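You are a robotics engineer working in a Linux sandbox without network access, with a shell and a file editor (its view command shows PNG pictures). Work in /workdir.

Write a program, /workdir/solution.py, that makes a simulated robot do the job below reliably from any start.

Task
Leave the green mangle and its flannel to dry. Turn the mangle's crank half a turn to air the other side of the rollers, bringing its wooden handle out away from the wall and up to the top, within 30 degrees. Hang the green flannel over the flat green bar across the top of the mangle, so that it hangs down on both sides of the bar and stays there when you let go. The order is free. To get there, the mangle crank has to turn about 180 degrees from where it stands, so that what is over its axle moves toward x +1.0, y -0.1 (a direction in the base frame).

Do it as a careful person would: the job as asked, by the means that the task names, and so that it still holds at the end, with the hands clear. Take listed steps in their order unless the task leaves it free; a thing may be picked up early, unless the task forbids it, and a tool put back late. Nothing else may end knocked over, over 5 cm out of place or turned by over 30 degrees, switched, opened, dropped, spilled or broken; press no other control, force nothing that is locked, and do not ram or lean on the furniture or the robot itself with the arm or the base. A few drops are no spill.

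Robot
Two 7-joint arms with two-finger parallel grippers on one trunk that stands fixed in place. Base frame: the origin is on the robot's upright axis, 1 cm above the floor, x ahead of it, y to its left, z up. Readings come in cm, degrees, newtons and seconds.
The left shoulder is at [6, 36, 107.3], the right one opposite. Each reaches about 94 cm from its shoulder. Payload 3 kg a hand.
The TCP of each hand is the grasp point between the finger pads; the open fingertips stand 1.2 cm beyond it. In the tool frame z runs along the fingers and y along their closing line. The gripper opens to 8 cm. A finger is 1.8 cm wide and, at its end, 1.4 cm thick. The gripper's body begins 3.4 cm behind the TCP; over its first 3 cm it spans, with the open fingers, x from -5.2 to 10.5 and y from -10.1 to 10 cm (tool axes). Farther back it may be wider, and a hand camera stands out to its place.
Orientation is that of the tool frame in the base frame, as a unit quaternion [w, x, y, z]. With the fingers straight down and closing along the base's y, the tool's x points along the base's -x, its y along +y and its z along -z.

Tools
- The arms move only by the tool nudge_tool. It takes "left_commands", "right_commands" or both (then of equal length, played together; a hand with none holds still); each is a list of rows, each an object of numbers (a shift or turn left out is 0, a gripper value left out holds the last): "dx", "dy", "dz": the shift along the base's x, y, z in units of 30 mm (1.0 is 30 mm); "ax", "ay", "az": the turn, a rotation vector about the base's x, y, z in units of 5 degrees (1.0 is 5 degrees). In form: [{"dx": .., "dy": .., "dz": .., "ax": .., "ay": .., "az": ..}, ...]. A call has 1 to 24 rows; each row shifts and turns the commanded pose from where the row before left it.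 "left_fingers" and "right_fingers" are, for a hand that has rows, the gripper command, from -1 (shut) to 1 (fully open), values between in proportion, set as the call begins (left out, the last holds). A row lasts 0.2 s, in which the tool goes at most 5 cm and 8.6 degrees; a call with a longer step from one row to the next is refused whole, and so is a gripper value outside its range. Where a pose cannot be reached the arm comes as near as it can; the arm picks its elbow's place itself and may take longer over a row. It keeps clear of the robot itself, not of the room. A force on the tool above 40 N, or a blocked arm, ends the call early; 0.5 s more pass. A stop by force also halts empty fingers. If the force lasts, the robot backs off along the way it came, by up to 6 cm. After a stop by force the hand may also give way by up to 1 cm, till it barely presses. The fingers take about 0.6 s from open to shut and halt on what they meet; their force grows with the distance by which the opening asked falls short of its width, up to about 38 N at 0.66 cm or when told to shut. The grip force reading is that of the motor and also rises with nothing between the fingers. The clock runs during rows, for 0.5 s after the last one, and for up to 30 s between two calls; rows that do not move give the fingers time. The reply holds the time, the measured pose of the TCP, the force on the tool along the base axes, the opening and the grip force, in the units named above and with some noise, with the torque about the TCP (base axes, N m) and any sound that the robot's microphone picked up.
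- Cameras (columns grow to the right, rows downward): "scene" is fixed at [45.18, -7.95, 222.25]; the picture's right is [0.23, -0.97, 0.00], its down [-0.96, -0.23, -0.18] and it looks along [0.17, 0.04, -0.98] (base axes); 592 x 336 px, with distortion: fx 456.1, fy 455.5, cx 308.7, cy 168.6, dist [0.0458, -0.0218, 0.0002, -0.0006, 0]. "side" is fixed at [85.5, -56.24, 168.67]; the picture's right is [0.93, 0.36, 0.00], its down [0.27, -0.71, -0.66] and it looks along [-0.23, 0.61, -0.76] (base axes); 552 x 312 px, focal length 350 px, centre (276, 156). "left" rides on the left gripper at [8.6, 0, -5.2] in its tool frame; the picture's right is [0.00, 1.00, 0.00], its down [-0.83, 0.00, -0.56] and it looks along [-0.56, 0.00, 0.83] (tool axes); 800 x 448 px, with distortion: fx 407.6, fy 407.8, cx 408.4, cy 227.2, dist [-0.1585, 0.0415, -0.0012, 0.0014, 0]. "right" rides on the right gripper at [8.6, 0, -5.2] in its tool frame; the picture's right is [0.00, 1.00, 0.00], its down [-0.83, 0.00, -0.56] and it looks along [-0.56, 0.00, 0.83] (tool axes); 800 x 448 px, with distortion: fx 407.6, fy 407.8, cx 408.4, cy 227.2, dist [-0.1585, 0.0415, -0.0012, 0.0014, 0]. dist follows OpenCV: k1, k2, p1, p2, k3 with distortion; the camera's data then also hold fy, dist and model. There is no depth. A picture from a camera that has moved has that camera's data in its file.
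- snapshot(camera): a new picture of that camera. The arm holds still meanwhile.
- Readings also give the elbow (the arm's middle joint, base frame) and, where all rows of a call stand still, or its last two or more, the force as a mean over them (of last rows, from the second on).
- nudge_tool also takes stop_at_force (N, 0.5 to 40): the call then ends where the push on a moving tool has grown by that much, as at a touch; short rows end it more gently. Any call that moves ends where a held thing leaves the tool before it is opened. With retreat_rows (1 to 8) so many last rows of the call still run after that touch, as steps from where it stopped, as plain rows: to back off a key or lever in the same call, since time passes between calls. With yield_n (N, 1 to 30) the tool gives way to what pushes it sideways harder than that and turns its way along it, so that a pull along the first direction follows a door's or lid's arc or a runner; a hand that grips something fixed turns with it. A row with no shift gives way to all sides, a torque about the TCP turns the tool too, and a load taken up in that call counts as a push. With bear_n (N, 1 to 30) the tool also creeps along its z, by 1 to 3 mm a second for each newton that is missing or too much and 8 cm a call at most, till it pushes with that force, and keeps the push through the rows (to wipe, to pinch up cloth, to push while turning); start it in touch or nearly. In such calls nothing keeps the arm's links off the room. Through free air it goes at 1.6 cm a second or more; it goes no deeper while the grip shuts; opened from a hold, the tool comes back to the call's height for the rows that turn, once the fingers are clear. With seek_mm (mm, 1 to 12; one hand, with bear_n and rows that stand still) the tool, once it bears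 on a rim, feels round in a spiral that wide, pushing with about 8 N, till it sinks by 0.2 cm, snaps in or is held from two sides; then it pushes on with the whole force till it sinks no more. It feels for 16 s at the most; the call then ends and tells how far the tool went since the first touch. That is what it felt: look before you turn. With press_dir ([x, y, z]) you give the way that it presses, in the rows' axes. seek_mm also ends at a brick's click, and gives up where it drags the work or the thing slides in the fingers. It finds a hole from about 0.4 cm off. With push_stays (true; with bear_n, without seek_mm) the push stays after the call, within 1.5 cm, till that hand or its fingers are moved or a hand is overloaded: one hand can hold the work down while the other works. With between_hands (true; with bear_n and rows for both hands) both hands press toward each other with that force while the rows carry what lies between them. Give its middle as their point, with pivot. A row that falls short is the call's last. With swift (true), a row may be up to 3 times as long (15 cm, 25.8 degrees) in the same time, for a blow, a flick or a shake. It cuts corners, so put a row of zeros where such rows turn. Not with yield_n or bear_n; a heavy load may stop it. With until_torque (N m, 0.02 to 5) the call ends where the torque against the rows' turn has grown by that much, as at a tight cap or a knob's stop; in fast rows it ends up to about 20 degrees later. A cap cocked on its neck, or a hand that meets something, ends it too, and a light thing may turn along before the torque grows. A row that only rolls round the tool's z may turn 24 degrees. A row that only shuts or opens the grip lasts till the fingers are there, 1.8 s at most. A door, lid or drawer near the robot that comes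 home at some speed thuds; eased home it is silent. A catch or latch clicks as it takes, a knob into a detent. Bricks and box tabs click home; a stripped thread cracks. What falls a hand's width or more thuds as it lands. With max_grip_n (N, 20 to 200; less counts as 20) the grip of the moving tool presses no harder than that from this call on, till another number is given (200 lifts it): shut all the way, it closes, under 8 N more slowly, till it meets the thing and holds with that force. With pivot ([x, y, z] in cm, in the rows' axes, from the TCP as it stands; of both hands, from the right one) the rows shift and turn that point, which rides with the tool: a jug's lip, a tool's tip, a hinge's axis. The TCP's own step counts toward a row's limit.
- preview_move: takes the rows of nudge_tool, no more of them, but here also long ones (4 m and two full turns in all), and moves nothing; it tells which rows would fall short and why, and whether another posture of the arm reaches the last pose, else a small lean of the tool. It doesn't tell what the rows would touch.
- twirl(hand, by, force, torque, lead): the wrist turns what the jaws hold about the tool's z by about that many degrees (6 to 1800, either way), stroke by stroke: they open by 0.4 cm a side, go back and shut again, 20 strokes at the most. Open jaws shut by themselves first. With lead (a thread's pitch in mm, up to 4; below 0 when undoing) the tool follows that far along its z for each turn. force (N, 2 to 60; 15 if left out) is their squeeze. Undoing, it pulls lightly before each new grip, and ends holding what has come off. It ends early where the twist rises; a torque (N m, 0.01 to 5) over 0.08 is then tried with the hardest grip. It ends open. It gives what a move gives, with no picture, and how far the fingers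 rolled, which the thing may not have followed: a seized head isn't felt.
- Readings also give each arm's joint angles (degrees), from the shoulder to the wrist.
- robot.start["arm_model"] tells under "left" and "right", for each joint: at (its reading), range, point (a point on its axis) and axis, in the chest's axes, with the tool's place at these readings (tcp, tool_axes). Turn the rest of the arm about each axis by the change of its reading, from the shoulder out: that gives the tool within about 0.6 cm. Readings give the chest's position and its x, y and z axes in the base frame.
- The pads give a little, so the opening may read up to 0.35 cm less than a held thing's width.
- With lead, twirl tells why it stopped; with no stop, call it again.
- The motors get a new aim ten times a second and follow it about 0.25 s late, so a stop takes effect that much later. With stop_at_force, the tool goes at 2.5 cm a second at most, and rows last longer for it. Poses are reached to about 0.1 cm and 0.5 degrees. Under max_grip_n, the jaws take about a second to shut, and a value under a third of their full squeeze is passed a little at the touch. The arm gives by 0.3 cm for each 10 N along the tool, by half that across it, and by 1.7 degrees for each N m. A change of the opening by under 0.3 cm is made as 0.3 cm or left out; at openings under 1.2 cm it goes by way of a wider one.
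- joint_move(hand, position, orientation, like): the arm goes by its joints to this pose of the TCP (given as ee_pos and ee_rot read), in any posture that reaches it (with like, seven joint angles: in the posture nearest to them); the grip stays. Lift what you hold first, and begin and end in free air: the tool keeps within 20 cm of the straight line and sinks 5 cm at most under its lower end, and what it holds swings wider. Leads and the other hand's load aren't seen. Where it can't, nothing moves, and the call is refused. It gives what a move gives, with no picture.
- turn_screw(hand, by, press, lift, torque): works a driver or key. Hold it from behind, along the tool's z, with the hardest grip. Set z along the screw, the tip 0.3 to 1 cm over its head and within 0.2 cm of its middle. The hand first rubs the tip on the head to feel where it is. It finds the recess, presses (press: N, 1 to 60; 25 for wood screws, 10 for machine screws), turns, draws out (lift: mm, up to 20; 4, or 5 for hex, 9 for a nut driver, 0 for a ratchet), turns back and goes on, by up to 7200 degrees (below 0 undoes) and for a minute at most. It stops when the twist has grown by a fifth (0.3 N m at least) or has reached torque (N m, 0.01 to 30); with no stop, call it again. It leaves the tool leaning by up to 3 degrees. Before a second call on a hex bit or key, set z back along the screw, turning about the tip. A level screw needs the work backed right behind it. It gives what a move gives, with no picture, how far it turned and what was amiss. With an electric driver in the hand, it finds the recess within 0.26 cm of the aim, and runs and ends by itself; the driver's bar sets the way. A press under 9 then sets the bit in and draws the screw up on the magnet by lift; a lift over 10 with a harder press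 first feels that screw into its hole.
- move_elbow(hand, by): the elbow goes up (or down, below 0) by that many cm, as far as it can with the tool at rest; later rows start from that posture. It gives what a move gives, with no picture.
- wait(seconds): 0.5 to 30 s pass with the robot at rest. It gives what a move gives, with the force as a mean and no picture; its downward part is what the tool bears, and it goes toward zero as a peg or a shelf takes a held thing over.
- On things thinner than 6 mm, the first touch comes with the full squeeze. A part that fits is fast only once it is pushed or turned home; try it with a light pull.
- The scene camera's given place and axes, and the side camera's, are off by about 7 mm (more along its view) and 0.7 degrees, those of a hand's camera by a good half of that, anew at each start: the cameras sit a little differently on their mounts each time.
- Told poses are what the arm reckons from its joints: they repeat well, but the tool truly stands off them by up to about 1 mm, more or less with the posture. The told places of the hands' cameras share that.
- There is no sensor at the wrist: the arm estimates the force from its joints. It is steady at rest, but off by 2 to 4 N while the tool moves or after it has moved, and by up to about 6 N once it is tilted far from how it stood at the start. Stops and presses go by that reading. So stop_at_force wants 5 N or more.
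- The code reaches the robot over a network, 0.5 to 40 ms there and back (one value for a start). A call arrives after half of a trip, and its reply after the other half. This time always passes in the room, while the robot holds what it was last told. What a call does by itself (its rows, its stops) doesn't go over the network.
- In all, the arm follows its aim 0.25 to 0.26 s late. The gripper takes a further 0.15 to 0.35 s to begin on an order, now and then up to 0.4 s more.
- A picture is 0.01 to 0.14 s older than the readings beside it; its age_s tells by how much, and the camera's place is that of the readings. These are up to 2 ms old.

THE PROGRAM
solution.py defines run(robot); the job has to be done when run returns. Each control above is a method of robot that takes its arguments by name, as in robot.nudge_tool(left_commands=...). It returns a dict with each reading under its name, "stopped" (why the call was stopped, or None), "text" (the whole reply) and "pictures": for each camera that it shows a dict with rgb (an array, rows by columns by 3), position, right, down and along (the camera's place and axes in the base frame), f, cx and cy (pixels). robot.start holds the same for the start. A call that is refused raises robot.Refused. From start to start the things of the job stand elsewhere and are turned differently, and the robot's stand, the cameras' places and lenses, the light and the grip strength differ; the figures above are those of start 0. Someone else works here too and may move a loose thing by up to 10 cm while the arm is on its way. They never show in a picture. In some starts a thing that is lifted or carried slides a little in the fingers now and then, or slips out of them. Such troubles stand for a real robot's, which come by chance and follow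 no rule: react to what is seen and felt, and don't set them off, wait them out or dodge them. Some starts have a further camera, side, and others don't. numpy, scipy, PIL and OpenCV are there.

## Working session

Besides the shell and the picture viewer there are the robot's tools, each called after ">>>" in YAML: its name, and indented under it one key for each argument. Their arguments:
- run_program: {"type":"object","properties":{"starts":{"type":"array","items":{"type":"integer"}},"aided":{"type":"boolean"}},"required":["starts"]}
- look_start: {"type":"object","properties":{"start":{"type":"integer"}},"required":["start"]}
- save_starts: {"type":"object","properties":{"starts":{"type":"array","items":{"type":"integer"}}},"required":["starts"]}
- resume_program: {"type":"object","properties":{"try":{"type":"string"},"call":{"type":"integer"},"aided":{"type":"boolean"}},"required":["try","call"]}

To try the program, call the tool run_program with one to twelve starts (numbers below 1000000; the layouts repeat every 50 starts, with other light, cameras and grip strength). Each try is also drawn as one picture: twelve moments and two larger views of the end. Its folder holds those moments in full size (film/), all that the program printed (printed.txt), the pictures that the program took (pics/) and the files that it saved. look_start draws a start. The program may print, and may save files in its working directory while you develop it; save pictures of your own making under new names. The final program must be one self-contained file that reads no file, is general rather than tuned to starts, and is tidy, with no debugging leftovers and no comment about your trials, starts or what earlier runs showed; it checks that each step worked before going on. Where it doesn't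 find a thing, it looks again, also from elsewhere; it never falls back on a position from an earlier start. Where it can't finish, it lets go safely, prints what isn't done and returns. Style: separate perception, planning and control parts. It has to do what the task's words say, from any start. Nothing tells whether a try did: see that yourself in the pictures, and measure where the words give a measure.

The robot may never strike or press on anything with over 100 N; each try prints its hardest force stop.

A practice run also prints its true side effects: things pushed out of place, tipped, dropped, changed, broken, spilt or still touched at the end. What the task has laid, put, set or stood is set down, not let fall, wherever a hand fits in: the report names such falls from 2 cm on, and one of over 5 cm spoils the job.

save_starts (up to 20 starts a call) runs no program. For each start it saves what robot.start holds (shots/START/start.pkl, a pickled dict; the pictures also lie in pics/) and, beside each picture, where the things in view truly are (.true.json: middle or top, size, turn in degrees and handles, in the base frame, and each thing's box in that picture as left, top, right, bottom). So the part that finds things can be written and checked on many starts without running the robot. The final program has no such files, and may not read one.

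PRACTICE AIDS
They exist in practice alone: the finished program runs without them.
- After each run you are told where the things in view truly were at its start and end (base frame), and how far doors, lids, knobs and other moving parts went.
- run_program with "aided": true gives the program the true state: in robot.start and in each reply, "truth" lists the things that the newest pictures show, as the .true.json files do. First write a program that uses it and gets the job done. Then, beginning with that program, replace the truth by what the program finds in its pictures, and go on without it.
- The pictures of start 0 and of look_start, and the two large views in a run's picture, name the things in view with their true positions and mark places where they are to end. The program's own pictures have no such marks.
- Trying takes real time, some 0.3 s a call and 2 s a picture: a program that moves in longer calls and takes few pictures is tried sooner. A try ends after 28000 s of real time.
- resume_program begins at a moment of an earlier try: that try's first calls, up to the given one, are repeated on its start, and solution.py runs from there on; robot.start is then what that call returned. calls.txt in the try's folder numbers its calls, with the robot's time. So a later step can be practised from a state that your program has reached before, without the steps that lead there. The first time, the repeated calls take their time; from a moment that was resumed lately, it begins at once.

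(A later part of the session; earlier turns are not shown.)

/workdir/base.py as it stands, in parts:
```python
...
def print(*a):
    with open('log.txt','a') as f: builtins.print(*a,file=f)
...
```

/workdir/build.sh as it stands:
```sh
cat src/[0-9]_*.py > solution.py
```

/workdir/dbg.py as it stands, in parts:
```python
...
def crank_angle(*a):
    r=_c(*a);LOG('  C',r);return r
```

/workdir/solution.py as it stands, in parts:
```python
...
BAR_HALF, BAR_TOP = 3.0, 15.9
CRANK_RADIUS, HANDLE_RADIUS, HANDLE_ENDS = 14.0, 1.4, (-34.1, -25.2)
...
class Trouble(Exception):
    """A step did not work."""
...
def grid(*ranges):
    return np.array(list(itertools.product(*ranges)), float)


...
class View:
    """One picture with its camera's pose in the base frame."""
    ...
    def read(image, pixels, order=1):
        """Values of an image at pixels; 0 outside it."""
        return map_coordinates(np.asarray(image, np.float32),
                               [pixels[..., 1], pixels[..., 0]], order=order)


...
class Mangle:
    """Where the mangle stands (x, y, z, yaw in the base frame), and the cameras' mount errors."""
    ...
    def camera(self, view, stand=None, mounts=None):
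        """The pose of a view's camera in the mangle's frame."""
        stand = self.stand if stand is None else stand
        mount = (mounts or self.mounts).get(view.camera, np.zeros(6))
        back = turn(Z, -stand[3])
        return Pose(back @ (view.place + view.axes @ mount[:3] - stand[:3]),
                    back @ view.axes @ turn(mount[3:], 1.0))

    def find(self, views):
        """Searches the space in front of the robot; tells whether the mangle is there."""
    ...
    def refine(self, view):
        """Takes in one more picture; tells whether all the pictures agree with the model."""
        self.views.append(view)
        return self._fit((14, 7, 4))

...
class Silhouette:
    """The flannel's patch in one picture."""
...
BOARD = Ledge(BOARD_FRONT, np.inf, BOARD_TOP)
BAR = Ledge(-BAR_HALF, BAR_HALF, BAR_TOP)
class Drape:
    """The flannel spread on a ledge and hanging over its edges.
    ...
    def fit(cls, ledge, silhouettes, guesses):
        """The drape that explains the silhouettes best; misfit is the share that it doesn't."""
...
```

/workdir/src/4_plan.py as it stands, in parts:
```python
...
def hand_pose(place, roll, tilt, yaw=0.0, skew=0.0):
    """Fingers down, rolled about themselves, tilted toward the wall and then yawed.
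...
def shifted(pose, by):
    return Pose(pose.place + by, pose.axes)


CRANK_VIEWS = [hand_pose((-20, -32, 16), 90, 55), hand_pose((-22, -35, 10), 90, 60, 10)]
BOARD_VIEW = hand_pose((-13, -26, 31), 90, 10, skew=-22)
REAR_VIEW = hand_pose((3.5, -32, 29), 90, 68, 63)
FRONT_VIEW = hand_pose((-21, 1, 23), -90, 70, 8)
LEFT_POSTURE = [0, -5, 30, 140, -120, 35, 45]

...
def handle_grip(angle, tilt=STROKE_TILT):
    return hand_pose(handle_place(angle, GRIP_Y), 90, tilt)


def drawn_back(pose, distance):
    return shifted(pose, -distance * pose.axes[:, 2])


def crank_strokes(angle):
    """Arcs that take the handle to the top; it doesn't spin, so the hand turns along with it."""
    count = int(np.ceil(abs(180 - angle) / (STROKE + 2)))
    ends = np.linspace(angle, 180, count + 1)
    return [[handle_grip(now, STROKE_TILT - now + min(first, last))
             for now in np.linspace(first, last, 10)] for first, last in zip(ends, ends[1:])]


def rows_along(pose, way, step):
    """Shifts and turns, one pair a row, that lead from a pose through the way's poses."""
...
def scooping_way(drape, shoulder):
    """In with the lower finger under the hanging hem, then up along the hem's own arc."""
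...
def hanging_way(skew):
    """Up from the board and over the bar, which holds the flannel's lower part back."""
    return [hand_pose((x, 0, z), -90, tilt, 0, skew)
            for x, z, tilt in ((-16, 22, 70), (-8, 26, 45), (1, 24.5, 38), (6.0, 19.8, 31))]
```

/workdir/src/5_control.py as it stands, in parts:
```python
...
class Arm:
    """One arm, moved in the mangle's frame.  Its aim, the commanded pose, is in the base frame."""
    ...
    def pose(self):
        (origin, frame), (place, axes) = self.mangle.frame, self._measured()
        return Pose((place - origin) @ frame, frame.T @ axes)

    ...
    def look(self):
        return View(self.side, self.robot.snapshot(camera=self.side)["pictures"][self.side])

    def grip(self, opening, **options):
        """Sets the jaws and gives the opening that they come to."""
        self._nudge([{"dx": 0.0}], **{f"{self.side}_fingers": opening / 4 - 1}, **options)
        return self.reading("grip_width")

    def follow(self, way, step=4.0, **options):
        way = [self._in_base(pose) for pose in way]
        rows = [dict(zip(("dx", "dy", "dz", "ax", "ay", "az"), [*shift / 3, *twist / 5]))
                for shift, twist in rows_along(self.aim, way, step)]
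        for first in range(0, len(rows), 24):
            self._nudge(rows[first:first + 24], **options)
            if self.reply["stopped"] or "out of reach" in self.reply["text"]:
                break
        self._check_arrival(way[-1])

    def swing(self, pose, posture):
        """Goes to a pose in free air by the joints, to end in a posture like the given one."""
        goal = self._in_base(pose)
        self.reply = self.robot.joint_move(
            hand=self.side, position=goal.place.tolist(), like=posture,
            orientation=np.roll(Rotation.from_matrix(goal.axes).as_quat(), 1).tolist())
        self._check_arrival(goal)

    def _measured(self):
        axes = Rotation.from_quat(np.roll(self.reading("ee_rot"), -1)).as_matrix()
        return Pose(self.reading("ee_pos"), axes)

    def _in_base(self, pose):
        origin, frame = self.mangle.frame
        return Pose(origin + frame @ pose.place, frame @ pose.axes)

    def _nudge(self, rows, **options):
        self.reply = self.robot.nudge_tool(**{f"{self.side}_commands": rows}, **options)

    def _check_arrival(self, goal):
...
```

>>> run_program:
  starts: [0,7,4,29,27,12]
  aided: true

```text
start 0: the program ran to its end; ended at 9 s after 5 calls; force stops 0; side effects: none; picture: runs/009_start0/film.png
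truly, at the start (base frame, cm): mangle crank middle [80.2, 5.1, 87.1], turned to 0.0 degrees (shut 0.0, open 360.0); green flannel middle [64.7, 8.7, 90.7], its own corners [[55.0, 2.1, 86.9], [74.1, -0.2, 91.1], [76.1, 14.7, 91.1], [55.7, 16.9, 88.4]], 100% lying open; mangle top roller middle [80.4, 7.3, 94.4], turned to 0.0 degrees (shut 0.0, open 360.0); cotton pads pack middle [76.5, 53.2, 122.7], turned -93.0 degrees; cotton pads pack middle [76.6, 53.2, 120.5], turned -93.0 degrees; blue duster middle [94.1, -51.2, 144.3], its own corners [[102.2, -43.6, 144.3], [87.5, -42.9, 144.7], [86.3, -58.5, 144.3], [101.1, -59.3, 144.3]], 100% lying open; cotton pads pack middle [82.1, 52.9, 120.5], turned -94.0 degrees; cotton pads pack middle [82.2, 52.9, 122.7], turned -95.0 degrees
truly, at the end (base frame, cm): mangle crank middle [80.2, 5.1, 87.1], turned to 0.0 degrees (shut 0.0, open 360.0); green flannel middle [64.7, 8.7, 90.7], its own corners [[55.0, 2.1, 86.9], [74.1, -0.2, 91.1], [76.1, 14.7, 91.1], [55.7, 16.9, 88.4]], 100% lying open; mangle top roller middle [80.4, 7.3, 94.4], turned to 0.0 degrees (shut 0.0, open 360.0); cotton pads pack middle [76.5, 53.2, 122.7], turned -93.0 degrees; cotton pads pack middle [76.6, 53.2, 120.5], turned -93.0 degrees; cotton pads pack middle [82.1, 52.9, 120.5], turned -94.0 degrees; cotton pads pack middle [82.2, 52.9, 122.7], turned -95.0 degrees
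truly, parts that move: mangle crank turns from 0 (shut) to 360 (open) degrees: 0 at the start, 0 to 0 on the way, 0 at the end; mangle top roller turns from 0 (shut) to 360 (open) degrees: 0 at the start, 0 to 0 on the way, 0 at the end
the right hand fell short of its aim

start 7: the program ran to its end; ended at 8 s after 5 calls; force stops 0; side effects: none; picture: runs/009_start7/film.png
truly, at the start (base frame, cm): mangle crank middle [72.1, 5.3, 87.4], turned to 0.0 degrees (shut 0.0, open 360.0); green flannel middle [56.6, 8.5, 90.9], its own corners [[47.0, 1.7, 87.2], [66.2, -0.2, 91.4], [67.8, 14.8, 91.4], [47.4, 16.5, 88.7]], 100% lying open; mangle top roller middle [72.2, 7.5, 94.7], turned to 0.0 degrees (shut 0.0, open 360.0)
truly, at the end (base frame, cm): mangle crank middle [72.1, 5.3, 87.4], turned to 0.0 degrees (shut 0.0, open 360.0); green flannel middle [56.6, 8.5, 90.9], its own corners [[47.0, 1.7, 87.2], [66.2, -0.2, 91.4], [67.8, 14.8, 91.4], [47.4, 16.5, 88.7]], 100% lying open; mangle top roller middle [72.2, 7.5, 94.7], turned to 0.0 degrees (shut 0.0, open 360.0)
truly, parts that move: mangle crank turns from 0 (shut) to 360 (open) degrees: 0 at the start, 0 to 0 on the way, 0 at the end; mangle top roller turns from 0 (shut) to 360 (open) degrees: 0 at the start, 0 to 0 on the way, 0 at the end
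the right hand fell short of its aim

start 4: the program ran to its end; ended at 79 s after 47 calls; force stops 0; side effects: none; picture: runs/009_start4/film.png
truly, at the start (base frame, cm): mangle crank middle [78.6, 16.1, 87.2], turned to 0.0 degrees (shut 0.0, open 360.0); green flannel middle [62.8, 17.3, 90.7], its own corners [[54.1, 9.3, 87.0], [73.4, 10.0, 91.2], [73.0, 25.0, 91.2], [52.6, 24.1, 88.5]], 100% lying open; cotton pads pack middle [67.6, 63.1, 122.8], turned -85.0 degrees; mangle top roller middle [78.4, 18.3, 94.5], turned to 0.0 degrees (shut 0.0, open 360.0)
truly, at the end (base frame, cm): mangle crank middle [78.6, 16.1, 89.0], turned to 180.1 degrees (shut 0.0, open 360.0); green flannel middle [78.0, 18.9, 101.5], its own corners [[84.1, 10.7, 99.3], [74.1, 11.9, 95.5], [73.7, 26.4, 96.4], [82.8, 25.4, 98.4]], 49% lying open; mangle top roller middle [78.4, 18.3, 94.5], turned to 180.1 degrees (shut 0.0, open 360.0)
truly, parts that move: mangle crank turns from 0 (shut) to 360 (open) degrees: 0 at the start, 0 to 180.1 on the way, 180.1 at the end; mangle top roller turns from 0 (shut) to 360 (open) degrees: 0 at the start, 0 to 180.1 on the way, 180.1 at the end; spin dryer lid turns from 0 (shut) to 100 (open) degrees: -0 at the start, -0 to -0 on the way, -0 at the end; spin dryer switch turns from 0 (shut) to 20 (open) degrees: -0 at the start, -0 to -0 on the way, -0 at the end

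start 29: the program ran to its end; ended at 76 s after 47 calls; force stops 0; side effects: none; picture: runs/009_start29/film.png
truly, at the start (base frame, cm): mangle crank middle [80.8, 4.2, 88.8], turned to 0.0 degrees (shut 0.0, open 360.0); green flannel middle [65.5, 8.5, 92.4], its own corners [[55.5, 2.3, 88.6], [74.6, -0.8, 92.8], [77.1, 14.0, 92.8], [56.9, 17.1, 90.1]], 100% lying open; cotton pads pack middle [79.2, 52.5, 124.4], turned -96.0 degrees
truly, at the end (base frame, cm): mangle crank middle [80.8, 4.2, 90.6], turned to 179.0 degrees (shut 0.0, open 360.0); green flannel middle [81.2, 6.7, 103.1], its own corners [[85.7, -2.2, 100.1], [76.5, 0.0, 97.8], [77.3, 14.9, 98.5], [86.8, 12.7, 99.5]], 53% lying open; mangle top roller middle [81.1, 6.5, 96.1], turned to 179.0 degrees (shut 0.0, open 360.0)
truly, parts that move: mangle crank turns from 0 (shut) to 360 (open) degrees: 0 at the start, 0 to 179 on the way, 179 at the end; mangle top roller turns from 0 (shut) to 360 (open) degrees: 0 at the start, 0 to 179 on the way, 179 at the end; spin dryer lid turns from 0 (shut) to 100 (open) degrees: -0 at the start, -0 to -0 on the way, -0 at the end; spin dryer switch turns from 0 (shut) to 20 (open) degrees: -0 at the start, -0 to -0 on the way, -0 at the end

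start 27: the program ran to its end; ended at 8 s after 5 calls; force stops 0; side effects: none; picture: runs/009_start27/film.png
truly, at the start (base frame, cm): mangle crank middle [73.6, -2.9, 87.9], turned to 0.0 degrees (shut 0.0, open 360.0); green flannel middle [58.3, 1.5, 91.4], its own corners [[48.3, -4.7, 87.7], [67.3, -7.9, 91.9], [69.9, 6.9, 91.9], [49.7, 10.0, 89.2]], 100% lying open; blue duster middle [85.1, -59.8, 145.1], its own corners [[93.4, -52.5, 145.1], [78.8, -51.1, 145.4], [76.9, -66.7, 145.1], [91.6, -68.1, 145.1]], 100% lying open; cotton pads pack middle [72.1, 45.4, 123.5], turned -96.0 degrees
truly, at the end (base frame, cm): mangle crank middle [73.6, -2.9, 87.9], turned to 0.0 degrees (shut 0.0, open 360.0); green flannel middle [58.3, 1.5, 91.4], its own corners [[48.3, -4.7, 87.7], [67.3, -7.9, 91.9], [69.9, 6.9, 91.9], [49.7, 10.0, 89.2]], 100% lying open; mangle top roller middle [73.9, -0.6, 95.2], turned to 0.0 degrees (shut 0.0, open 360.0); cotton pads pack middle [72.1, 45.4, 123.5], turned -96.0 degrees
truly, parts that move: mangle crank turns from 0 (shut) to 360 (open) degrees: 0 at the start, 0 to 0 on the way, 0 at the end; mangle top roller turns from 0 (shut) to 360 (open) degrees: 0 at the start, 0 to 0 on the way, 0 at the end
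the right hand fell short of its aim

start 12: the program ran to its end; ended at 9 s after 5 calls; force stops 0; side effects: none; picture: runs/009_start12/film.png
truly, at the start (base frame, cm): mangle crank middle [70.7, 8.6, 88.1], turned to 0.0 degrees (shut 0.0, open 360.0); green flannel middle [55.2, 12.0, 91.6], its own corners [[45.6, 5.2, 87.9], [64.8, 3.2, 92.0], [66.5, 18.1, 92.0], [46.1, 20.0, 89.3]], 100% lying open; cotton pads pack middle [66.2, 56.7, 123.6], turned -92.0 degrees
truly, at the end (base frame, cm): mangle crank middle [70.7, 8.6, 88.1], turned to 0.0 degrees (shut 0.0, open 360.0); green flannel middle [55.2, 12.0, 91.6], its own corners [[45.6, 5.2, 87.9], [64.8, 3.2, 92.0], [66.5, 18.1, 92.0], [46.1, 20.0, 89.3]], 100% lying open; mangle top roller middle [70.9, 10.9, 95.4], turned to 0.0 degrees (shut 0.0, open 360.0); cotton pads pack middle [66.2, 56.7, 123.6], turned -92.0 degrees
truly, parts that move: mangle crank turns from 0 (shut) to 360 (open) degrees: 0 at the start, 0 to 0 on the way, 0 at the end; mangle top roller turns from 0 (shut) to 360 (open) degrees: 0 at the start, 0 to 0 on the way, 0 at the end
the right hand fell short of its aim
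```

```bash
cd /workdir && for s in 0 7 12 27; do grep "^N" runs/009_start$s/log.txt | cut -c1-330; done; grep -v "T crank" runs/009_start29/log.txt | uniq | cut -c1-170; grep -A30 HELD runs/009_start4/log.txt | grep "T fl\|D b" | uniq
```

```text
N right t 4.2 p [-12.98 -26.04  31.03] F [-0.3 -1.2  0.4] w 7.99 q [10, 1, 3, 106, 21, 58, -84] 
N right t 6.8 p [-20.01 -32.19  15.88] F [ 1.3 -1.5  0.8] w 7.99 q [-73, -41, 78, 150, -45, -26, -11] 
N right t 8.6 p [-18.09 -31.84  10.9 ] F [ 0.5 -2.1  2.2] w 7.99 q [-87, -38, 101, 152, -6, -33, -43] ['right hand out of reach, approached as far as the arm can: row 2 (row 2: joint 6 at its end (1 is at the shoulder); short by 2.0 cm and 1.0 degrees)']
N right t 4.5 p [-13.05 -26.09  30.98] F [-1.   0.4 -0.7] w 8.01 q [22, -13, -7, 120, 20, 58, -82] 
N right t 6.7 p [-20.03 -32.03  16.07] F [-1.2  0.   0. ] w 8.01 q [-42, -35, 60, 167, -13, -21, -45] 
N right t 8.3 p [-18.42 -31.95  11.78] F [-1.2  0.5 -0.5] w 8.01 q [-63, -35, 84, 166, -4, -32, -46] ['right hand out of reach, approached as far as the arm can: row 2 (row 2: joint 6 at its end (1 is at the shoulder); short by 2.7 cm and 2.0 degrees)']
N right t 4.3 p [-12.99 -26.02  30.98] F [-0.8  0.3  0. ] w 8.0 q [24, -12, -5, 120, 19, 56, -78] 
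N right t 6.7 p [-20.01 -32.09  15.93] F [-0.3  0.2  0.3] w 8.0 q [-38, -41, 60, 166, -23, -16, -30] 
N right t 8.6 p [-17.43 -31.61   9.25] F [-0.6  1.4  0.5] w 8.0 q [-65, -43, 94, 164, 2, -33, -39] ['right hand out of reach, approached as far as the arm can: row 2 (row 2: joint 6 at its end (1 is at the shoulder); short by 0.3 cm and 0.0 degrees)']
N right t 4.1 p [-12.98 -26.06  31.  ] F [-2.4  1.1  1.5] w 7.99 q [18, -15, -10, 122, 19, 59, -85] 
N right t 6.5 p [-19.95 -32.02  16.07] F [-4.   3.2 -1.9] w 7.99 q [-40, -30, 51, 171, -6, -24, -58] 
N right t 8.3 p [-18.89 -31.84  12.88] F [-3.7  3.6 -0.5] w 7.99 q [-57, -26, 71, 169, 2, -33, -61] ['right hand out of reach, approached as far as the arm can: row 1 (row 1: joint 6 at its end (1 is at the shoulder); short by 0.6 cm and 1.0 degrees)']
True
N right t 4.2 p [-13.   -25.97  31.01] F [-0.7  1.2 -0.6] w 8.0 q [12, 0, 1, 104, 20, 60, -80] 
  T flannel [-15.7   0.1   2.7] [[-24.9, -7.2, -1.1], [-5.6, -8.0, 3.1], [-4.9, 7.0, 3.1], [-25.3, 7.6, 0.4]] top 3.7
True
N right t 7.1 p [-19.99 -31.91  15.99] F [-0.9  0.6  1.2] w 8.0 q [-49, -18, 57, 138, -112, 2, 42] 
  T flannel [-15.7   0.1   2.7] [[-24.9, -7.2, -1.1], [-5.6, -8.0, 3.1], [-4.9, 7.0, 3.1], [-25.3, 7.6, 0.4]] top 3.7
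True
  C 0.25
N right t 10.2 p [ -9.66 -30.92 -11.16] F [-0.8 -0.3 -0.5] w 8.0 q [-28, 51, 41, 125, -163, 67, 56] 
  T flannel [-15.7   0.1   2.7] [[-24.9, -7.2, -1.1], [-5.6, -8.0, 3.1], [-4.9, 7.0, 3.1], [-25.3, 7.6, 0.4]] top 3.7
  C -0.5
N right t 11.7 p [ -9.66 -30.96 -11.14] F [-1.  -0.4 -0.6] w 5.62 q [-28, 51, 41, 125, -163, 67, 56] 
N right t 13.3 p [ -0.09 -30.93 -14.11] F [-0.1  0.2  0. ] w 5.62 q [-18, 59, 31, 102, -164, 55, 56] 
N right t 15.2 p [ -0.08 -30.93 -13.98] F [ 0.6 -1.2 -0.3] w 2.69 q [-18, 59, 31, 102, -164, 55, 56] 
off [-0.02  0.07  0.02]
N right t 17.7 p [ -9.85 -30.93  -9.88] F [ 6.3 -0.6 -0.7] w 2.73 q [-22, 41, 30, 114, -91, 21, 0] 
N right t 19.3 p [ -9.87 -30.92  -9.87] F [-0.2  0.4  0.9] w 4.6 q [-22, 41, 30, 114, -92, 21, 0] 
N right t 21.0 p [ -9.94 -30.92  -9.82] F [ 0.7 -0.7 -0.3] w 4.6 q [-16, 42, 31, 125, -159, 64, 64] 
N right t 22.4 p [-10.04 -30.87  -9.9 ] F [-1.5 -1.9  0.6] w 2.77 q [-16, 42, 31, 126, -158, 63, 64] 
off [-0.11  0.13 -0.03]
N right t 24.9 p [-14.1  -30.88  -0.09] F [ 3.2 -0.6 -6.2] w 2.77 q [-24, 22, 34, 128, -70, 18, -13] 
N right t 26.5 p [-14.11 -30.86  -0.07] F [ 0.4 -0.3  0.3] w 4.56 q [-24, 22, 34, 128, -70, 18, -13] 
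N right t 28.4 p [-14.13 -30.85   0.05] F [0.6 0.1 0.2] w 4.56 q [-14, 21, 31, 137, -149, 55, 67] 
N right t 30.7 p [-14.15 -30.83  -0.04] F [-0.  -0.7  0.1] w 2.73 q [-14, 21, 31, 137, -149, 55, 67] 
off [-0.15  0.17 -0.07]
N right t 33.3 p [-10.17 -30.79   9.92] F [-5.2 -2.5 -1.5] w 2.73 q [-25, 13, 37, 124, -40, 24, -40] 
N right t 35.6 p [-10.18 -30.79   9.77] F [-0.6 -0.3  0.5] w 4.64 q [-24, 13, 36, 125, -42, 23, -38] 
N right t 37.4 p [-10.07 -30.75   9.86] F [-0.2 -1.   0.1] w 4.64 q [-10, 11, 25, 129, -143, 39, 62] 
N right t 38.9 p [-10.08 -30.73   9.84] F [ 0.3 -1.6  0. ] w 2.77 q [-10, 11, 25, 129, -143, 39, 62] 
off [-0.19  0.27 -0.07]
N right t 41.4 p [ -0.34 -30.71  14.13] F [-8.4 -2.5  5.4] w 2.77 q [-20, 25, 34, 102, -37, 36, -49] 
N right t 43.0 p [ -0.31 -30.72  14.13] F [-0.8 -0.3  0.6] w 4.56 q [-21, 25, 35, 102, -37, 36, -49] 
N right t 45.1 p [-20.04 -32.02  15.93] F [ 0.  -0.9 -0.8] w 4.56 q [-31, -14, 40, 140, -108, 7, 34] 
  T flannel [-15.7   0.1   2.7] [[-24.9, -7.2, -1.1], [-5.6, -8.0, 3.1], [-4.9, 7.0, 3.1], [-25.3, 7.6, 0.4]] top 3.7
  C 179.25
N right t 47.8 p [-13.05 -25.84  31.  ] F [-0.9 -0.1  0.8] w 4.56 q [18, 0, -5, 104, 20, 61, -80] 
J left t 51.2 p [-21.     1.    22.99] F [ 0.3  2.6 -1. ] w 8.0 q [7, -6, 20, 130, -111, 27, 36] 
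  T flannel [-15.7   0.1   2.7] [[-24.9, -7.2, -1.1], [-5.6, -8.0, 3.1], [-4.9, 7.0, 3.1], [-25.3, 7.6, 0.4]] top 3.7
True
  T flannel [-15.7   0.1   2.7] [[-24.9, -7.2, -1.1], [-5.6, -8.0, 3.1], [-4.9, 7.0, 3.1], [-25.3, 7.6, 0.4]] top 3.7
  D board [-16.2   0.4  -5.   72.6  70. ] 0.001 [[-25.2, -6.2, -1.4], [-5.9, -8.1, 3.5], [-4.6, 6.9, 3.5], [-24.7, 8.8, -0.2]] 0.2
skew 0
N left t 53.2 p [-20.97   0.98  23.11] F [ 0.2  2.5 -0.7] w 6.98 q [7, -6, 20, 130, -111, 27, 36] 
N left t 55.4 p [-30.04   1.35   1.27] F [-0.9  1.  -2.7] w 6.98 q [9, 17, 26, 154, -158, 83, 79] 
  T flannel [-15.7   0.1   2.7] [[-24.9, -7.2, -1.1], [-5.6, -8.0, 3.1], [-4.9, 7.0, 3.1], [-25.3, 7.6, 0.4]] top 3.7
  D board [-15.7  -0.   -3.5  69.5  70. ] 0.011 [[-25.1, -6.8, -0.7], [-5.2, -8.2, 3.5], [-4.3, 6.8, 3.5], [-24.8, 8.2, 0.2]] 0.4
N left t 58.3 p [-26.27   1.32   5.49] F [-0.2  1.6  0.6] w 6.98 q [8, 11, 25, 149, -159, 72, 78] 
  T flannel [-15.9   0.2   2.9] [[-26.6, -7.1, 0.5], [-5.7, -8.0, 3.1], [-4.9, 7.0, 3.1], [-26.4, 7.6, 2.0]] top 3.4
N left t 59.7 p [-26.22   1.33   5.51] F [-0.4  1.2  0.8] w 0.31 q [8, 12, 25, 149, -159, 72, 78] 
  T flannel [-16.2   0.3   3.5] [[-27.3, -5.8, 1.2], [-6.1, -7.9, 3.1], [-5.4, 7.1, 3.1], [-26.7, 7.1, 4.6]] top 5.5
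N left t 65.2 p [ 4.77 -0.03 20.98] F [ 0.1  0.6 -0.4] w 0.27 q [6, 46, 27, 59, -36, 49, -60] 
N left t 66.0 p [ 6.02 -0.05 19.94] F [-0.9  1.4 -0.3] w 0.27 q [8, 52, 27, 50, -35, 54, -63] 
HELD
  T flannel [ 0.2  0.1 15.2] [[6.8, -8.7, 19.6], [-4.4, -6.5, 7.7], [-5.0, 8.3, 9.0], [6.9, 5.5, 21.6]] top 21.6
N left t 67.2 p [ 6.    0.03 19.79] F [-0.2  0.7 -0.8] w 1.99 q [8, 52, 27, 50, -35, 53, -63] 
N left t 70.5 p [-21.     1.08  23.08] F [ 0.1  2.6 -1.1] w 1.99 q [11, -6, 16, 130, -112, 28, 37] 
  T flannel [ 0.1  0.2 13.4] [[5.6, -8.1, 10.4], [-3.8, -7.0, 8.1], [-4.8, 7.9, 8.8], [4.9, 6.8, 9.8]] top 16.9
N right t 73.2 p [  3.5  -31.88  29.06] F [-1.1  1.7  0. ] w 4.56 q [5, 20, -7, 91, 80, 54, -191] 
  T flannel [ 0.1  0.2 13.4] [[5.6, -8.1, 10.4], [-3.8, -7.0, 8.1], [-4.8, 7.9, 8.8], [4.9, 6.8, 9.8]] top 16.9
N right t 75.8 p [-13.07 -26.07  30.98] F [ 1.   0.3 -0.3] w 4.56 q [21, 0, -8, 104, 20, 61, -80] 
  D bar [-0.1  0.7 -0.1 96.1 85.2] 0.019 [[-4.3, -6.8, 8.7], [5.3, -6.8, 8.9], [5.3, 8.2, 8.9], [-4.3, 8.2, 8.7]] 0.4
  T flannel [ 0.1  0.6 15.1] [[6.6, -8.0, 19.6], [-5.1, -6.1, 7.8], [-4.6, 8.3, 8.5], [7.8, 6.3, 20.7]] top 20.7
  T flannel [-0.4  0.6 13.4] [[5.1, -8.0, 11.2], [-4.8, -6.1, 7.4], [-4.1, 8.4, 8.3], [4.9, 6.7, 10.3]] top 17.2
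  D bar [ 0.   1.1 -0.1 90.9 90.8] 0.03 [[-4.9, -6.4, 8.9], [4.6, -6.4, 8.6], [4.6, 8.6, 8.6], [-4.9, 8.6, 8.9]] 0.4
```

```bash
cd /workdir && python3 - <<'EOF'
p=open('src/4_plan.py').read()
p=p.replace("hand_pose((-20, -32, 16), 90, 55), hand_pose((-22, -35, 10), 90, 60, 10)","hand_pose((-20, -32, 17), 90, 65), hand_pose((-21, -29, 12), 90, 68, -8)")
p=p.replace("LEFT_POSTURE = [0, -5, 30, 140, -120, 35, 45]","LEFT_POSTURE, RIGHT_POSTURE = [0, -5, 30, 140, -120, 35, 45], [0, -5, 10, 140, -135, 25, 55]")
p+='''def evening_way(drape):
    """Two fingertips come down on the bar and slide the flannel toward its short side."""
    slide = np.clip(-drape.x, -3.5, 3.5)
    return [hand_pose((0.2 + x, drape.y, BAR_TOP), 0, 30) for x in (-slide / 2, slide / 2)]

'''
p=p.replace("31))]\n\ndef","31))]\n\n\ndef")
open('src/4_plan.py','w').write(p)
c=open('src/5_control.py').read()
c=c.replace('''    def swing(''','''    def touch(self, pose):
        """Comes down on a pose from above until the fingertips bear on something."""
        self.follow([shifted(pose, 6 * Z)])
        self._play([self._in_base(shifted(pose, 0.5 * Z))], 1.0, stop_at_force=5)
        self.aim = self._measured()
        if not self.reply["stopped"]:
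            raise Trouble("the fingertips met nothing")

    def swing(''')
a=c.index('    def follow(');b=c.index('    def touch(')
c=c[:a]+'''    def follow(self, way, step=4.0, **options):
        way = [self._in_base(pose) for pose in way]
        self._play(way, step, **options)
        self._check_arrival(way[-1])

    def slide(self, start, end):
        """From a touch, wipes along with a light push."""
        level = (self.pose.place[2] - start.place[2]) * Z
        self.follow([shifted(end, level)], 0.4, bear_n=4, press_dir=[0, 0, -1])
        self.aim = self._measured()

'''+c[b:]
c=c.replace('''    def _nudge(''','''    def _play(self, way, step, **options):
        rows = [dict(zip(("dx", "dy", "dz", "ax", "ay", "az"), [*shift / 3, *twist / 5]))
                for shift, twist in rows_along(self.aim, way, step)]
        for first in range(0, len(rows), 24):
            self._nudge(rows[first:first + 24], **options)
            if self.reply["stopped"] or "out of reach" in self.reply["text"]:
                break

    def _nudge(''')
open('src/5_control.py','w').write(c)
EOF
cat > src/6_job.py <<'EOF'

class Job:
    """The right hand turns the crank and then watches; the left hand hangs the flannel."""

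    def __init__(self, robot):
        self.robot, self.mangle = robot, Mangle()
        self.left, self.right = (Arm(robot, side, self.mangle) for side in ("left", "right"))

    def find_mangle(self):
        views = [View(camera, picture) for camera, picture in self.robot.start["pictures"].items()]
        if not self.mangle.find(views):
            return False
        self.right.follow([BOARD_VIEW])
        return self.mangle.refine(self.right.look())

    def see_crank(self):
        self.right.swing(CRANK_VIEWS[0], RIGHT_POSTURE)
        view = self.right.look()
        self.mangle.refine(view)
        return crank_angle(view, self.mangle.camera(view))

    def turn_crank(self, angle):
        arm, offset = self.right, np.zeros(3)
        arm.grip(5.6)
        arm.follow([drawn_back(handle_grip(angle), 9)])
        for stroke in crank_strokes(angle):
            arm.follow([shifted(stroke[0], offset)], 2)
            if abs(arm.grip(0, max_grip_n=30) - 2 * HANDLE_RADIUS) > 0.5:
                raise Trouble("the jaws missed the handle")
            offset = arm.pose.place - stroke[0].place
            arm.follow([shifted(pose, offset) for pose in stroke])
            arm.grip(4.6)
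        arm.follow([drawn_back(arm.pose, 7), CRANK_VIEWS[0]])

    def silhouette(self, arm):
        view = arm.look()
        return Silhouette(view, self.mangle.camera(view))


def run(robot):
    j = Job(robot)
    L, R, m, sil = j.left, j.right, j.mangle, j.silhouette
    try:
        assert j.find_mangle()
        j.turn_crank(j.see_crank())
        print("crank", j.see_crank())
        R.follow([BOARD_VIEW])
        L.grip(7)
        L.swing(FRONT_VIEW,LEFT_POSTURE);m.refine(L.look())
        D=Drape.fit(BOARD,[sil(R)],grid([-18,-13],[-8,0,8],[-30,0,30],[70],[70]))
        w,skew=scooping_way(D,L.shoulder)
        L.follow([shifted(w[0],12*Z),w[0]]);D=Drape.fit(BOARD,[sil(R),sil(L)],grid([-18,-13],[-8,0,8],[-30,0,30],[70],[70]))
        w,skew=scooping_way(D,L.shoulder)
        L.follow(w,1.5);L.grip(0)
        L.follow([shifted(w[-1],(2.5,0,7))]+hanging_way(skew)[:3],2)
        R.look()
        L.follow(hanging_way(skew)[3:],1.5)
        L.grip(2)
        L.follow([hand_pose((4,0,26),-90,40,0,skew),hand_pose((-10,0,28),-90,55,0,skew),FRONT_VIEW],3)
        for _ in range(3):
            s=[sil(L),sil(R)];R.follow([REAR_VIEW]);s.append(sil(R));R.follow([BOARD_VIEW])
            D=Drape.fit(BAR,s,grid([-4,0,4],[-6,0,6],[0],[70],[70]))
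            print(D.shape.round(1), round(D.misfit, 2))
            if abs(D.x) < 1.2 or D.misfit > .3: break
            a,b=evening_way(D);L.grip(6);L.touch(a);L.slide(a,b);L.follow([shifted(L.pose,6*Z),FRONT_VIEW])
    except Trouble as e: print(e)
EOF
sh build.sh; cat dbg.py >> solution.py; python3 -c "import solution"
```

```text
(no output)
```

>>> run_program:
  starts: [0,7,127,112,101,102,108,109,110,111,113,114]

```text
start 0: the program ran to its end; ended at 78 s after 45 calls; force stops 0; side effects: none; picture: runs/010_start0/film.png
truly, at the start (base frame, cm): mangle crank middle [80.2, 5.1, 87.1], turned to 0.0 degrees (shut 0.0, open 360.0); green flannel middle [64.7, 8.7, 90.7], its own corners [[55.0, 2.1, 86.9], [74.1, -0.2, 91.1], [76.1, 14.7, 91.1], [55.7, 16.9, 88.4]], 100% lying open; mangle top roller middle [80.4, 7.3, 94.4], turned to 0.0 degrees (shut 0.0, open 360.0); cotton pads pack middle [76.5, 53.2, 122.7], turned -93.0 degrees; cotton pads pack middle [76.6, 53.2, 120.5], turned -93.0 degrees; blue duster middle [94.1, -51.2, 144.3], its own corners [[102.2, -43.6, 144.3], [87.5, -42.9, 144.7], [86.3, -58.5, 144.3], [101.1, -59.3, 144.3]], 100% lying open; cotton pads pack middle [82.1, 52.9, 120.5], turned -94.0 degrees; cotton pads pack middle [82.2, 52.9, 122.7], turned -95.0 degrees
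truly, at the end (base frame, cm): mangle crank middle [80.2, 5.1, 88.9], turned to 178.7 degrees (shut 0.0, open 360.0); green flannel middle [80.5, 8.0, 101.4], its own corners [[85.6, -0.5, 98.3], [75.7, 1.1, 96.2], [76.4, 15.9, 96.7], [85.9, 14.3, 97.9]], 51% lying open; mangle top roller middle [80.4, 7.3, 94.4], turned to 178.7 degrees (shut 0.0, open 360.0)
truly, parts that move: mangle crank turns from 0 (shut) to 360 (open) degrees: 0 at the start, 0 to 178.7 on the way, 178.7 at the end; mangle top roller turns from 0 (shut) to 360 (open) degrees: 0 at the start, 0 to 178.7 on the way, 178.7 at the end; spin dryer lid turns from 0 (shut) to 100 (open) degrees: -0 at the start, -0 to -0 on the way, -0 at the end; spin dryer switch turns from 0 (shut) to 20 (open) degrees: -0 at the start, -0 to -0 on the way, -0 at the end
crank 179.0
[-0.3  1.   0.3 95.8 82.3] 0.01

start 7: the program ran to its end; ended at 80 s after 45 calls; force stops 0; side effects: none; picture: runs/010_start7/film.png
truly, at the start (base frame, cm): mangle crank middle [72.1, 5.3, 87.4], turned to 0.0 degrees (shut 0.0, open 360.0); green flannel middle [56.6, 8.5, 90.9], its own corners [[47.0, 1.7, 87.2], [66.2, -0.2, 91.4], [67.8, 14.8, 91.4], [47.4, 16.5, 88.7]], 100% lying open; mangle top roller middle [72.2, 7.5, 94.7], turned to 0.0 degrees (shut 0.0, open 360.0)
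truly, at the end (base frame, cm): mangle crank middle [72.1, 5.3, 89.2], turned to 178.8 degrees (shut 0.0, open 360.0); green flannel middle [72.4, 8.4, 101.7], its own corners [[77.6, 0.1, 98.6], [68.0, 1.3, 96.4], [68.5, 16.0, 96.7], [77.5, 15.0, 98.4]], 50% lying open; mangle top roller middle [72.2, 7.5, 94.7], turned to 178.8 degrees (shut 0.0, open 360.0)
truly, parts that move: mangle crank turns from 0 (shut) to 360 (open) degrees: 0 at the start, 0 to 178.8 on the way, 178.8 at the end; mangle top roller turns from 0 (shut) to 360 (open) degrees: 0 at the start, 0 to 178.8 on the way, 178.8 at the end; spin dryer lid turns from 0 (shut) to 100 (open) degrees: -0 at the start, -0 to -0 on the way, -0 at the end; spin dryer switch turns from 0 (shut) to 20 (open) degrees: -0 at the start, -0 to -0 on the way, -0 at the end
crank 177.75
[ 0.   1.4  0.3 96.2 85.8] 0.02

start 127: the program ran to its end; ended at 83 s after 45 calls; force stops 0; side effects: none; picture: runs/010_start127/film.png
truly, at the start (base frame, cm): mangle crank middle [73.6, -2.9, 88.7], turned to 0.0 degrees (shut 0.0, open 360.0); green flannel middle [58.3, 1.5, 92.2], its own corners [[48.3, -4.7, 88.5], [67.3, -7.9, 92.6], [69.9, 6.9, 92.6], [49.7, 10.0, 89.9]], 100% lying open; cotton pads pack middle [72.1, 45.4, 124.2], turned -96.0 degrees; cotton pads pack middle [72.1, 45.4, 122.0], turned -96.0 degrees
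truly, at the end (base frame, cm): mangle crank middle [73.6, -2.9, 90.4], turned to 178.8 degrees (shut 0.0, open 360.0); green flannel middle [73.5, 0.4, 103.0], its own corners [[78.3, -8.5, 100.6], [68.6, -6.2, 97.1], [70.4, 8.3, 97.5], [79.4, 6.3, 100.1]], 49% lying open; mangle top roller middle [73.9, -0.6, 95.9], turned to 178.8 degrees (shut 0.0, open 360.0)
truly, parts that move: mangle crank turns from 0 (shut) to 360 (open) degrees: 0 at the start, 0 to 178.8 on the way, 178.8 at the end; mangle top roller turns from 0 (shut) to 360 (open) degrees: 0 at the start, 0 to 178.8 on the way, 178.8 at the end; spin dryer lid turns from 0 (shut) to 100 (open) degrees: -0 at the start, -0 to -0 on the way, -0 at the end; spin dryer switch turns from 0 (shut) to 20 (open) degrees: -0 at the start, -0 to -0 on the way, -0 at the end
crank 179.25
[-0.2  1.3  0.1 89.2 92.7] 0.02

start 112: the program ran to its end; ended at 78 s after 45 calls; force stops 0; side effects: none; picture: runs/010_start112/film.png
truly, at the start (base frame, cm): mangle crank middle [70.7, 8.6, 87.3], turned to 0.0 degrees (shut 0.0, open 360.0); green flannel middle [55.2, 12.0, 90.8], its own corners [[45.6, 5.2, 87.1], [64.8, 3.2, 91.3], [66.5, 18.1, 91.3], [46.1, 20.0, 88.6]], 100% lying open; mangle top roller middle [70.9, 10.9, 94.6], turned to 0.0 degrees (shut 0.0, open 360.0); cotton pads pack middle [77.4, 56.0, 122.9], turned -95.0 degrees; cotton pads pack middle [83.1, 55.8, 122.9], turned -94.0 degrees; cotton pads crate middle [74.8, 60.7, 121.4], turned -93.0 degrees
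truly, at the end (base frame, cm): mangle crank middle [70.7, 8.6, 89.1], turned to 179.1 degrees (shut 0.0, open 360.0); green flannel middle [71.0, 11.6, 101.5], its own corners [[76.2, 3.1, 98.4], [66.3, 4.5, 96.4], [66.9, 19.3, 96.7], [76.4, 18.0, 98.1]], 53% lying open; mangle top roller middle [70.9, 10.9, 94.6], turned to 179.1 degrees (shut 0.0, open 360.0)
truly, parts that move: mangle crank turns from 0 (shut) to 360 (open) degrees: 0 at the start, 0 to 179.1 on the way, 179.1 at the end; mangle top roller turns from 0 (shut) to 360 (open) degrees: 0 at the start, 0 to 179.1 on the way, 179.1 at the end; spin dryer lid turns from 0 (shut) to 100 (open) degrees: -0 at the start, -0 to -0 on the way, -0 at the end; spin dryer switch turns from 0 (shut) to 20 (open) degrees: -0 at the start, -0 to -0 on the way, -0 at the end
crank 179.25
[ 0.3  1.   0.2 92.8 82.3] 0.02

start 101: the program ran to its end; ended at 80 s after 45 calls; force stops 0; side effects: none; picture: runs/010_start101/film.png
truly, at the start (base frame, cm): mangle crank middle [74.7, 10.7, 87.8], turned to 0.0 degrees (shut 0.0, open 360.0); green flannel middle [59.0, 13.4, 91.3], its own corners [[49.7, 6.1, 87.6], [69.0, 5.1, 91.8], [70.0, 20.1, 91.8], [49.5, 21.0, 89.1]], 100% lying open; mangle top roller middle [74.7, 13.0, 95.1], turned to 0.0 degrees (shut 0.0, open 360.0); cotton pads pack middle [68.0, 58.5, 123.4], turned -90.0 degrees
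truly, at the end (base frame, cm): mangle crank middle [74.7, 10.7, 89.6], turned to 178.6 degrees (shut 0.0, open 360.0); green flannel middle [74.9, 13.8, 102.0], its own corners [[80.5, 5.6, 99.0], [70.5, 6.5, 96.8], [70.4, 21.2, 97.2], [79.9, 20.5, 98.6]], 53% lying open; mangle top roller middle [74.7, 13.0, 95.1], turned to 178.6 degrees (shut 0.0, open 360.0)
truly, parts that move: mangle crank turns from 0 (shut) to 360 (open) degrees: 0 at the start, 0 to 178.6 on the way, 178.6 at the end; mangle top roller turns from 0 (shut) to 360 (open) degrees: 0 at the start, 0 to 178.6 on the way, 178.6 at the end; spin dryer lid turns from 0 (shut) to 100 (open) degrees: -0 at the start, -0 to -0 on the way, -0 at the end; spin dryer switch turns from 0 (shut) to 20 (open) degrees: -0 at the start, -0 to -0 on the way, -0 at the end
crank 178.5
[-0.1  1.1 -0.3 94.2 83.2] 0.01

start 102: the program crashed; ended at 0 s after 0 calls; force stops 0; side effects: none; picture: runs/010_start102/film.png
truly, at the start (base frame, cm): mangle crank middle [35.5, 63.7, 87.5], turned to 0.0 degrees (shut 0.0, open 360.0); green flannel middle [23.9, 53.0, 91.0], its own corners [[23.9, 41.1, 87.3], [36.5, 55.8, 91.4], [25.2, 65.7, 91.4], [12.0, 50.1, 88.7]], 100% lying open; toilet roll middle [61.0, 69.9, 149.2], turned -33.0 degrees; kitchen roll middle [49.3, 80.9, 155.8], turned -42.0 degrees; mangle top roller middle [33.7, 65.1, 94.7], turned to 0.0 degrees (shut 0.0, open 360.0); washing-up liquid middle [75.8, 63.2, 155.6], turned -32.0 degrees
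truly, at the end (base frame, cm): mangle crank middle [35.5, 63.7, 87.5], turned to 0.0 degrees (shut 0.0, open 360.0); green flannel middle [23.9, 53.0, 91.0], its own corners [[23.9, 41.1, 87.3], [36.5, 55.8, 91.4], [25.2, 65.7, 91.4], [12.0, 50.1, 88.7]], 100% lying open; toilet roll middle [61.0, 69.9, 149.2], turned -33.0 degrees; kitchen roll middle [49.3, 80.9, 155.8], turned -42.0 degrees; mangle top roller middle [33.7, 65.1, 94.7], turned to 0.0 degrees (shut 0.0, open 360.0); washing-up liquid middle [75.8, 63.2, 155.6], turned -32.0 degrees
truly, parts that move: mangle crank turns from 0 (shut) to 360 (open) degrees: 0 at the start, 0 to 0 on the way, 0 at the end; mangle top roller turns from 0 (shut) to 360 (open) degrees: 0 at the start, 0 to 0 on the way, 0 at the end
Traceback (most recent call last):
  File "solution.py", line 609, in run
    assert j.find_mangle()
           ~~~~~~~~~~~~~^^
AssertionError

start 108: the program ran to its end; ended at 80 s after 45 calls; force stops 0; side effects: none; picture: runs/010_start108/film.png
truly, at the start (base frame, cm): mangle crank middle [77.4, 8.6, 88.1], turned to 0.0 degrees (shut 0.0, open 360.0); green flannel middle [61.8, 11.3, 91.7], its own corners [[52.5, 4.1, 87.9], [71.7, 3.0, 92.1], [72.7, 18.0, 92.1], [52.3, 18.9, 89.4]], 100% lying open
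truly, at the end (base frame, cm): mangle crank middle [77.4, 8.6, 89.9], turned to 179.0 degrees (shut 0.0, open 360.0); green flannel middle [77.2, 11.6, 102.5], its own corners [[83.1, 3.6, 99.8], [73.2, 4.3, 96.9], [73.0, 19.0, 97.1], [82.2, 18.4, 99.5]], 49% lying open; mangle top roller middle [77.5, 10.9, 95.4], turned to 179.0 degrees (shut 0.0, open 360.0)
truly, parts that move: mangle crank turns from 0 (shut) to 360 (open) degrees: 0 at the start, 0 to 179 on the way, 179 at the end; mangle top roller turns from 0 (shut) to 360 (open) degrees: 0 at the start, 0 to 179 on the way, 179 at the end; spin dryer lid turns from 0 (shut) to 100 (open) degrees: -0 at the start, -0 to -0 on the way, -0 at the end; spin dryer switch turns from 0 (shut) to 20 (open) degrees: -0 at the start, -0 to -0 on the way, -0 at the end
crank 178.75
[-0.1  0.9  0.4 92.1 86.9] 0.01

start 109: the program ran to its end; ended at 79 s after 45 calls; force stops 0; side effects: none; picture: runs/010_start109/film.png
truly, at the start (base frame, cm): mangle crank middle [73.4, 18.8, 88.1], turned to 0.0 degrees (shut 0.0, open 360.0); green flannel middle [57.5, 20.0, 91.6], its own corners [[48.9, 11.9, 87.9], [68.2, 12.7, 92.1], [67.8, 27.7, 92.1], [47.3, 26.7, 89.4]], 100% lying open; mangle top roller middle [73.2, 21.1, 95.4], turned to 0.0 degrees (shut 0.0, open 360.0)
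truly, at the end (base frame, cm): mangle crank middle [73.3, 18.8, 89.9], turned to 178.9 degrees (shut 0.0, open 360.0); green flannel middle [73.2, 21.6, 102.3], its own corners [[79.7, 14.1, 99.3], [69.6, 14.0, 97.2], [68.2, 28.6, 97.4], [77.6, 28.9, 99.0]], 53% lying open; mangle top roller middle [73.2, 21.1, 95.4], turned to 178.9 degrees (shut 0.0, open 360.0)
truly, parts that move: mangle crank turns from 0 (shut) to 360 (open) degrees: 0 at the start, 0 to 178.9 on the way, 178.9 at the end; mangle top roller turns from 0 (shut) to 360 (open) degrees: 0 at the start, 0 to 178.9 on the way, 178.9 at the end; spin dryer lid turns from 0 (shut) to 100 (open) degrees: -0 at the start, -0 to -0 on the way, -0 at the end; spin dryer switch turns from 0 (shut) to 20 (open) degrees: -0 at the start, -0 to -0 on the way, -0 at the end
crank 179.0
[-0.1  0.9  0.9 95.5 83.8] 0.01

start 110: the program ran to its end; ended at 78 s after 45 calls; force stops 0; side effects: none; picture: runs/010_start110/film.png
truly, at the start (base frame, cm): mangle crank middle [72.9, 19.1, 87.3], turned to 0.0 degrees (shut 0.0, open 360.0); green flannel middle [57.0, 19.9, 90.8], its own corners [[48.6, 11.6, 87.1], [67.9, 12.9, 91.2], [67.1, 27.8, 91.2], [46.7, 26.3, 88.5]], 100% lying open; mangle top roller middle [72.6, 21.4, 94.5], turned to 0.0 degrees (shut 0.0, open 360.0)
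truly, at the end (base frame, cm): mangle crank middle [72.8, 19.1, 89.0], turned to 178.1 degrees (shut 0.0, open 360.0); green flannel middle [72.7, 22.2, 101.5], its own corners [[79.2, 14.6, 98.4], [69.2, 14.4, 96.3], [67.3, 29.1, 96.7], [76.9, 29.4, 98.1]], 53% lying open; mangle top roller middle [72.6, 21.4, 94.5], turned to 178.1 degrees (shut 0.0, open 360.0)
truly, parts that move: mangle crank turns from 0 (shut) to 360 (open) degrees: 0 at the start, 0 to 178.1 on the way, 178.1 at the end; mangle top roller turns from 0 (shut) to 360 (open) degrees: 0 at the start, 0 to 178.1 on the way, 178.1 at the end; spin dryer lid turns from 0 (shut) to 100 (open) degrees: -0 at the start, -0 to -0 on the way, -0 at the end; spin dryer switch turns from 0 (shut) to 20 (open) degrees: -0 at the start, -0 to -0 on the way, -0 at the end
crank 178.5
[-0.   1.1  0.5 95.5 84.6] 0.02

start 111: the program ran to its end; ended at 78 s after 45 calls; force stops 0; side effects: none; picture: runs/010_start111/film.png
truly, at the start (base frame, cm): mangle crank middle [73.0, 14.4, 88.1], turned to 0.0 degrees (shut 0.0, open 360.0); green flannel middle [57.2, 16.0, 91.6], its own corners [[48.4, 8.1, 87.9], [67.7, 8.4, 92.1], [67.7, 23.4, 92.1], [47.2, 22.9, 89.4]], 100% lying open
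truly, at the end (base frame, cm): mangle crank middle [73.0, 14.4, 89.9], turned to 177.9 degrees (shut 0.0, open 360.0); green flannel middle [72.6, 17.4, 102.4], its own corners [[79.0, 9.8, 99.6], [69.2, 9.8, 97.0], [67.9, 24.4, 97.1], [77.1, 24.6, 99.4]], 49% lying open; mangle top roller middle [72.9, 16.7, 95.4], turned to 177.9 degrees (shut 0.0, open 360.0)
truly, parts that move: mangle crank turns from 0 (shut) to 360 (open) degrees: 0 at the start, 0 to 177.9 on the way, 177.9 at the end; mangle top roller turns from 0 (shut) to 360 (open) degrees: 0 at the start, 0 to 177.9 on the way, 177.9 at the end; spin dryer lid turns from 0 (shut) to 100 (open) degrees: -0 at the start, -0 to -0 on the way, -0 at the end; spin dryer switch turns from 0 (shut) to 20 (open) degrees: -0 at the start, -0 to -0 on the way, -0 at the end
crank 176.5
[-0.3  1.1  0.8 94.  85.8] 0.01

start 113: the program ran to its end; ended at 77 s after 45 calls; force stops 0; side effects: none; picture: runs/010_start113/film.png
truly, at the start (base frame, cm): mangle crank middle [75.4, 14.1, 87.8], turned to 0.0 degrees (shut 0.0, open 360.0); green flannel middle [59.7, 16.1, 91.3], its own corners [[50.7, 8.5, 87.6], [70.0, 8.3, 91.7], [70.3, 23.3, 91.7], [49.8, 23.3, 89.0]], 100% lying open; mangle top roller middle [75.3, 16.4, 95.0], turned to 0.0 degrees (shut 0.0, open 360.0); cotton pads pack middle [77.8, 61.9, 123.3], turned -89.0 degrees; cotton pads pack middle [83.5, 62.2, 123.3], turned -89.0 degrees; cotton pads crate middle [74.8, 66.4, 121.9], turned -88.0 degrees
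truly, at the end (base frame, cm): mangle crank middle [75.4, 14.1, 89.5], turned to 178.9 degrees (shut 0.0, open 360.0); green flannel middle [75.2, 17.1, 102.1], its own corners [[81.3, 9.4, 99.1], [71.6, 9.5, 96.6], [70.6, 24.2, 96.8], [79.8, 24.2, 99.1]], 49% lying open; mangle top roller middle [75.3, 16.4, 95.0], turned to 178.9 degrees (shut 0.0, open 360.0)
truly, parts that move: mangle crank turns from 0 (shut) to 360 (open) degrees: 0 at the start, 0 to 178.9 on the way, 178.9 at the end; mangle top roller turns from 0 (shut) to 360 (open) degrees: 0 at the start, 0 to 178.9 on the way, 178.9 at the end; spin dryer lid turns from 0 (shut) to 100 (open) degrees: -0 at the start, -0 to -0 on the way, -0 at the end; spin dryer switch turns from 0 (shut) to 20 (open) degrees: -0 at the start, -0 to -0 on the way, -0 at the end
crank 179.25
[-0.4  1.1  1.1 94.5 86.6] 0.01

start 114: the program ran to its end; ended at 84 s after 45 calls; force stops 0; side effects: none; picture: runs/010_start114/film.png
truly, at the start (base frame, cm): mangle crank middle [70.4, 7.5, 87.6], turned to 0.0 degrees (shut 0.0, open 360.0); green flannel middle [54.7, 10.0, 91.1], its own corners [[45.5, 2.6, 87.4], [64.8, 1.8, 91.6], [65.5, 16.8, 91.6], [45.1, 17.4, 88.9]], 100% lying open; mangle top roller middle [70.4, 9.8, 94.9], turned to 0.0 degrees (shut 0.0, open 360.0)
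truly, at the end (base frame, cm): mangle crank middle [70.4, 7.5, 89.4], turned to 179.9 degrees (shut 0.0, open 360.0); green flannel middle [69.5, 10.6, 101.7], its own corners [[75.7, 2.3, 100.1], [65.7, 3.3, 95.5], [65.5, 18.2, 96.0], [75.1, 17.2, 99.5]], 52% lying open; mangle top roller middle [70.4, 9.8, 94.9], turned to 179.9 degrees (shut 0.0, open 360.0)
truly, parts that move: mangle crank turns from 0 (shut) to 360 (open) degrees: 0 at the start, 0 to 179.9 on the way, 179.9 at the end; mangle top roller turns from 0 (shut) to 360 (open) degrees: 0 at the start, 0 to 179.9 on the way, 179.9 at the end; spin dryer lid turns from 0 (shut) to 100 (open) degrees: -0 at the start, -0 to -0 on the way, -0 at the end; spin dryer switch turns from 0 (shut) to 20 (open) degrees: -0 at the start, -0 to -0 on the way, -0 at the end
crank 179.5
[-0.8  1.1  0.3 86.6 91.2] 0.01
```

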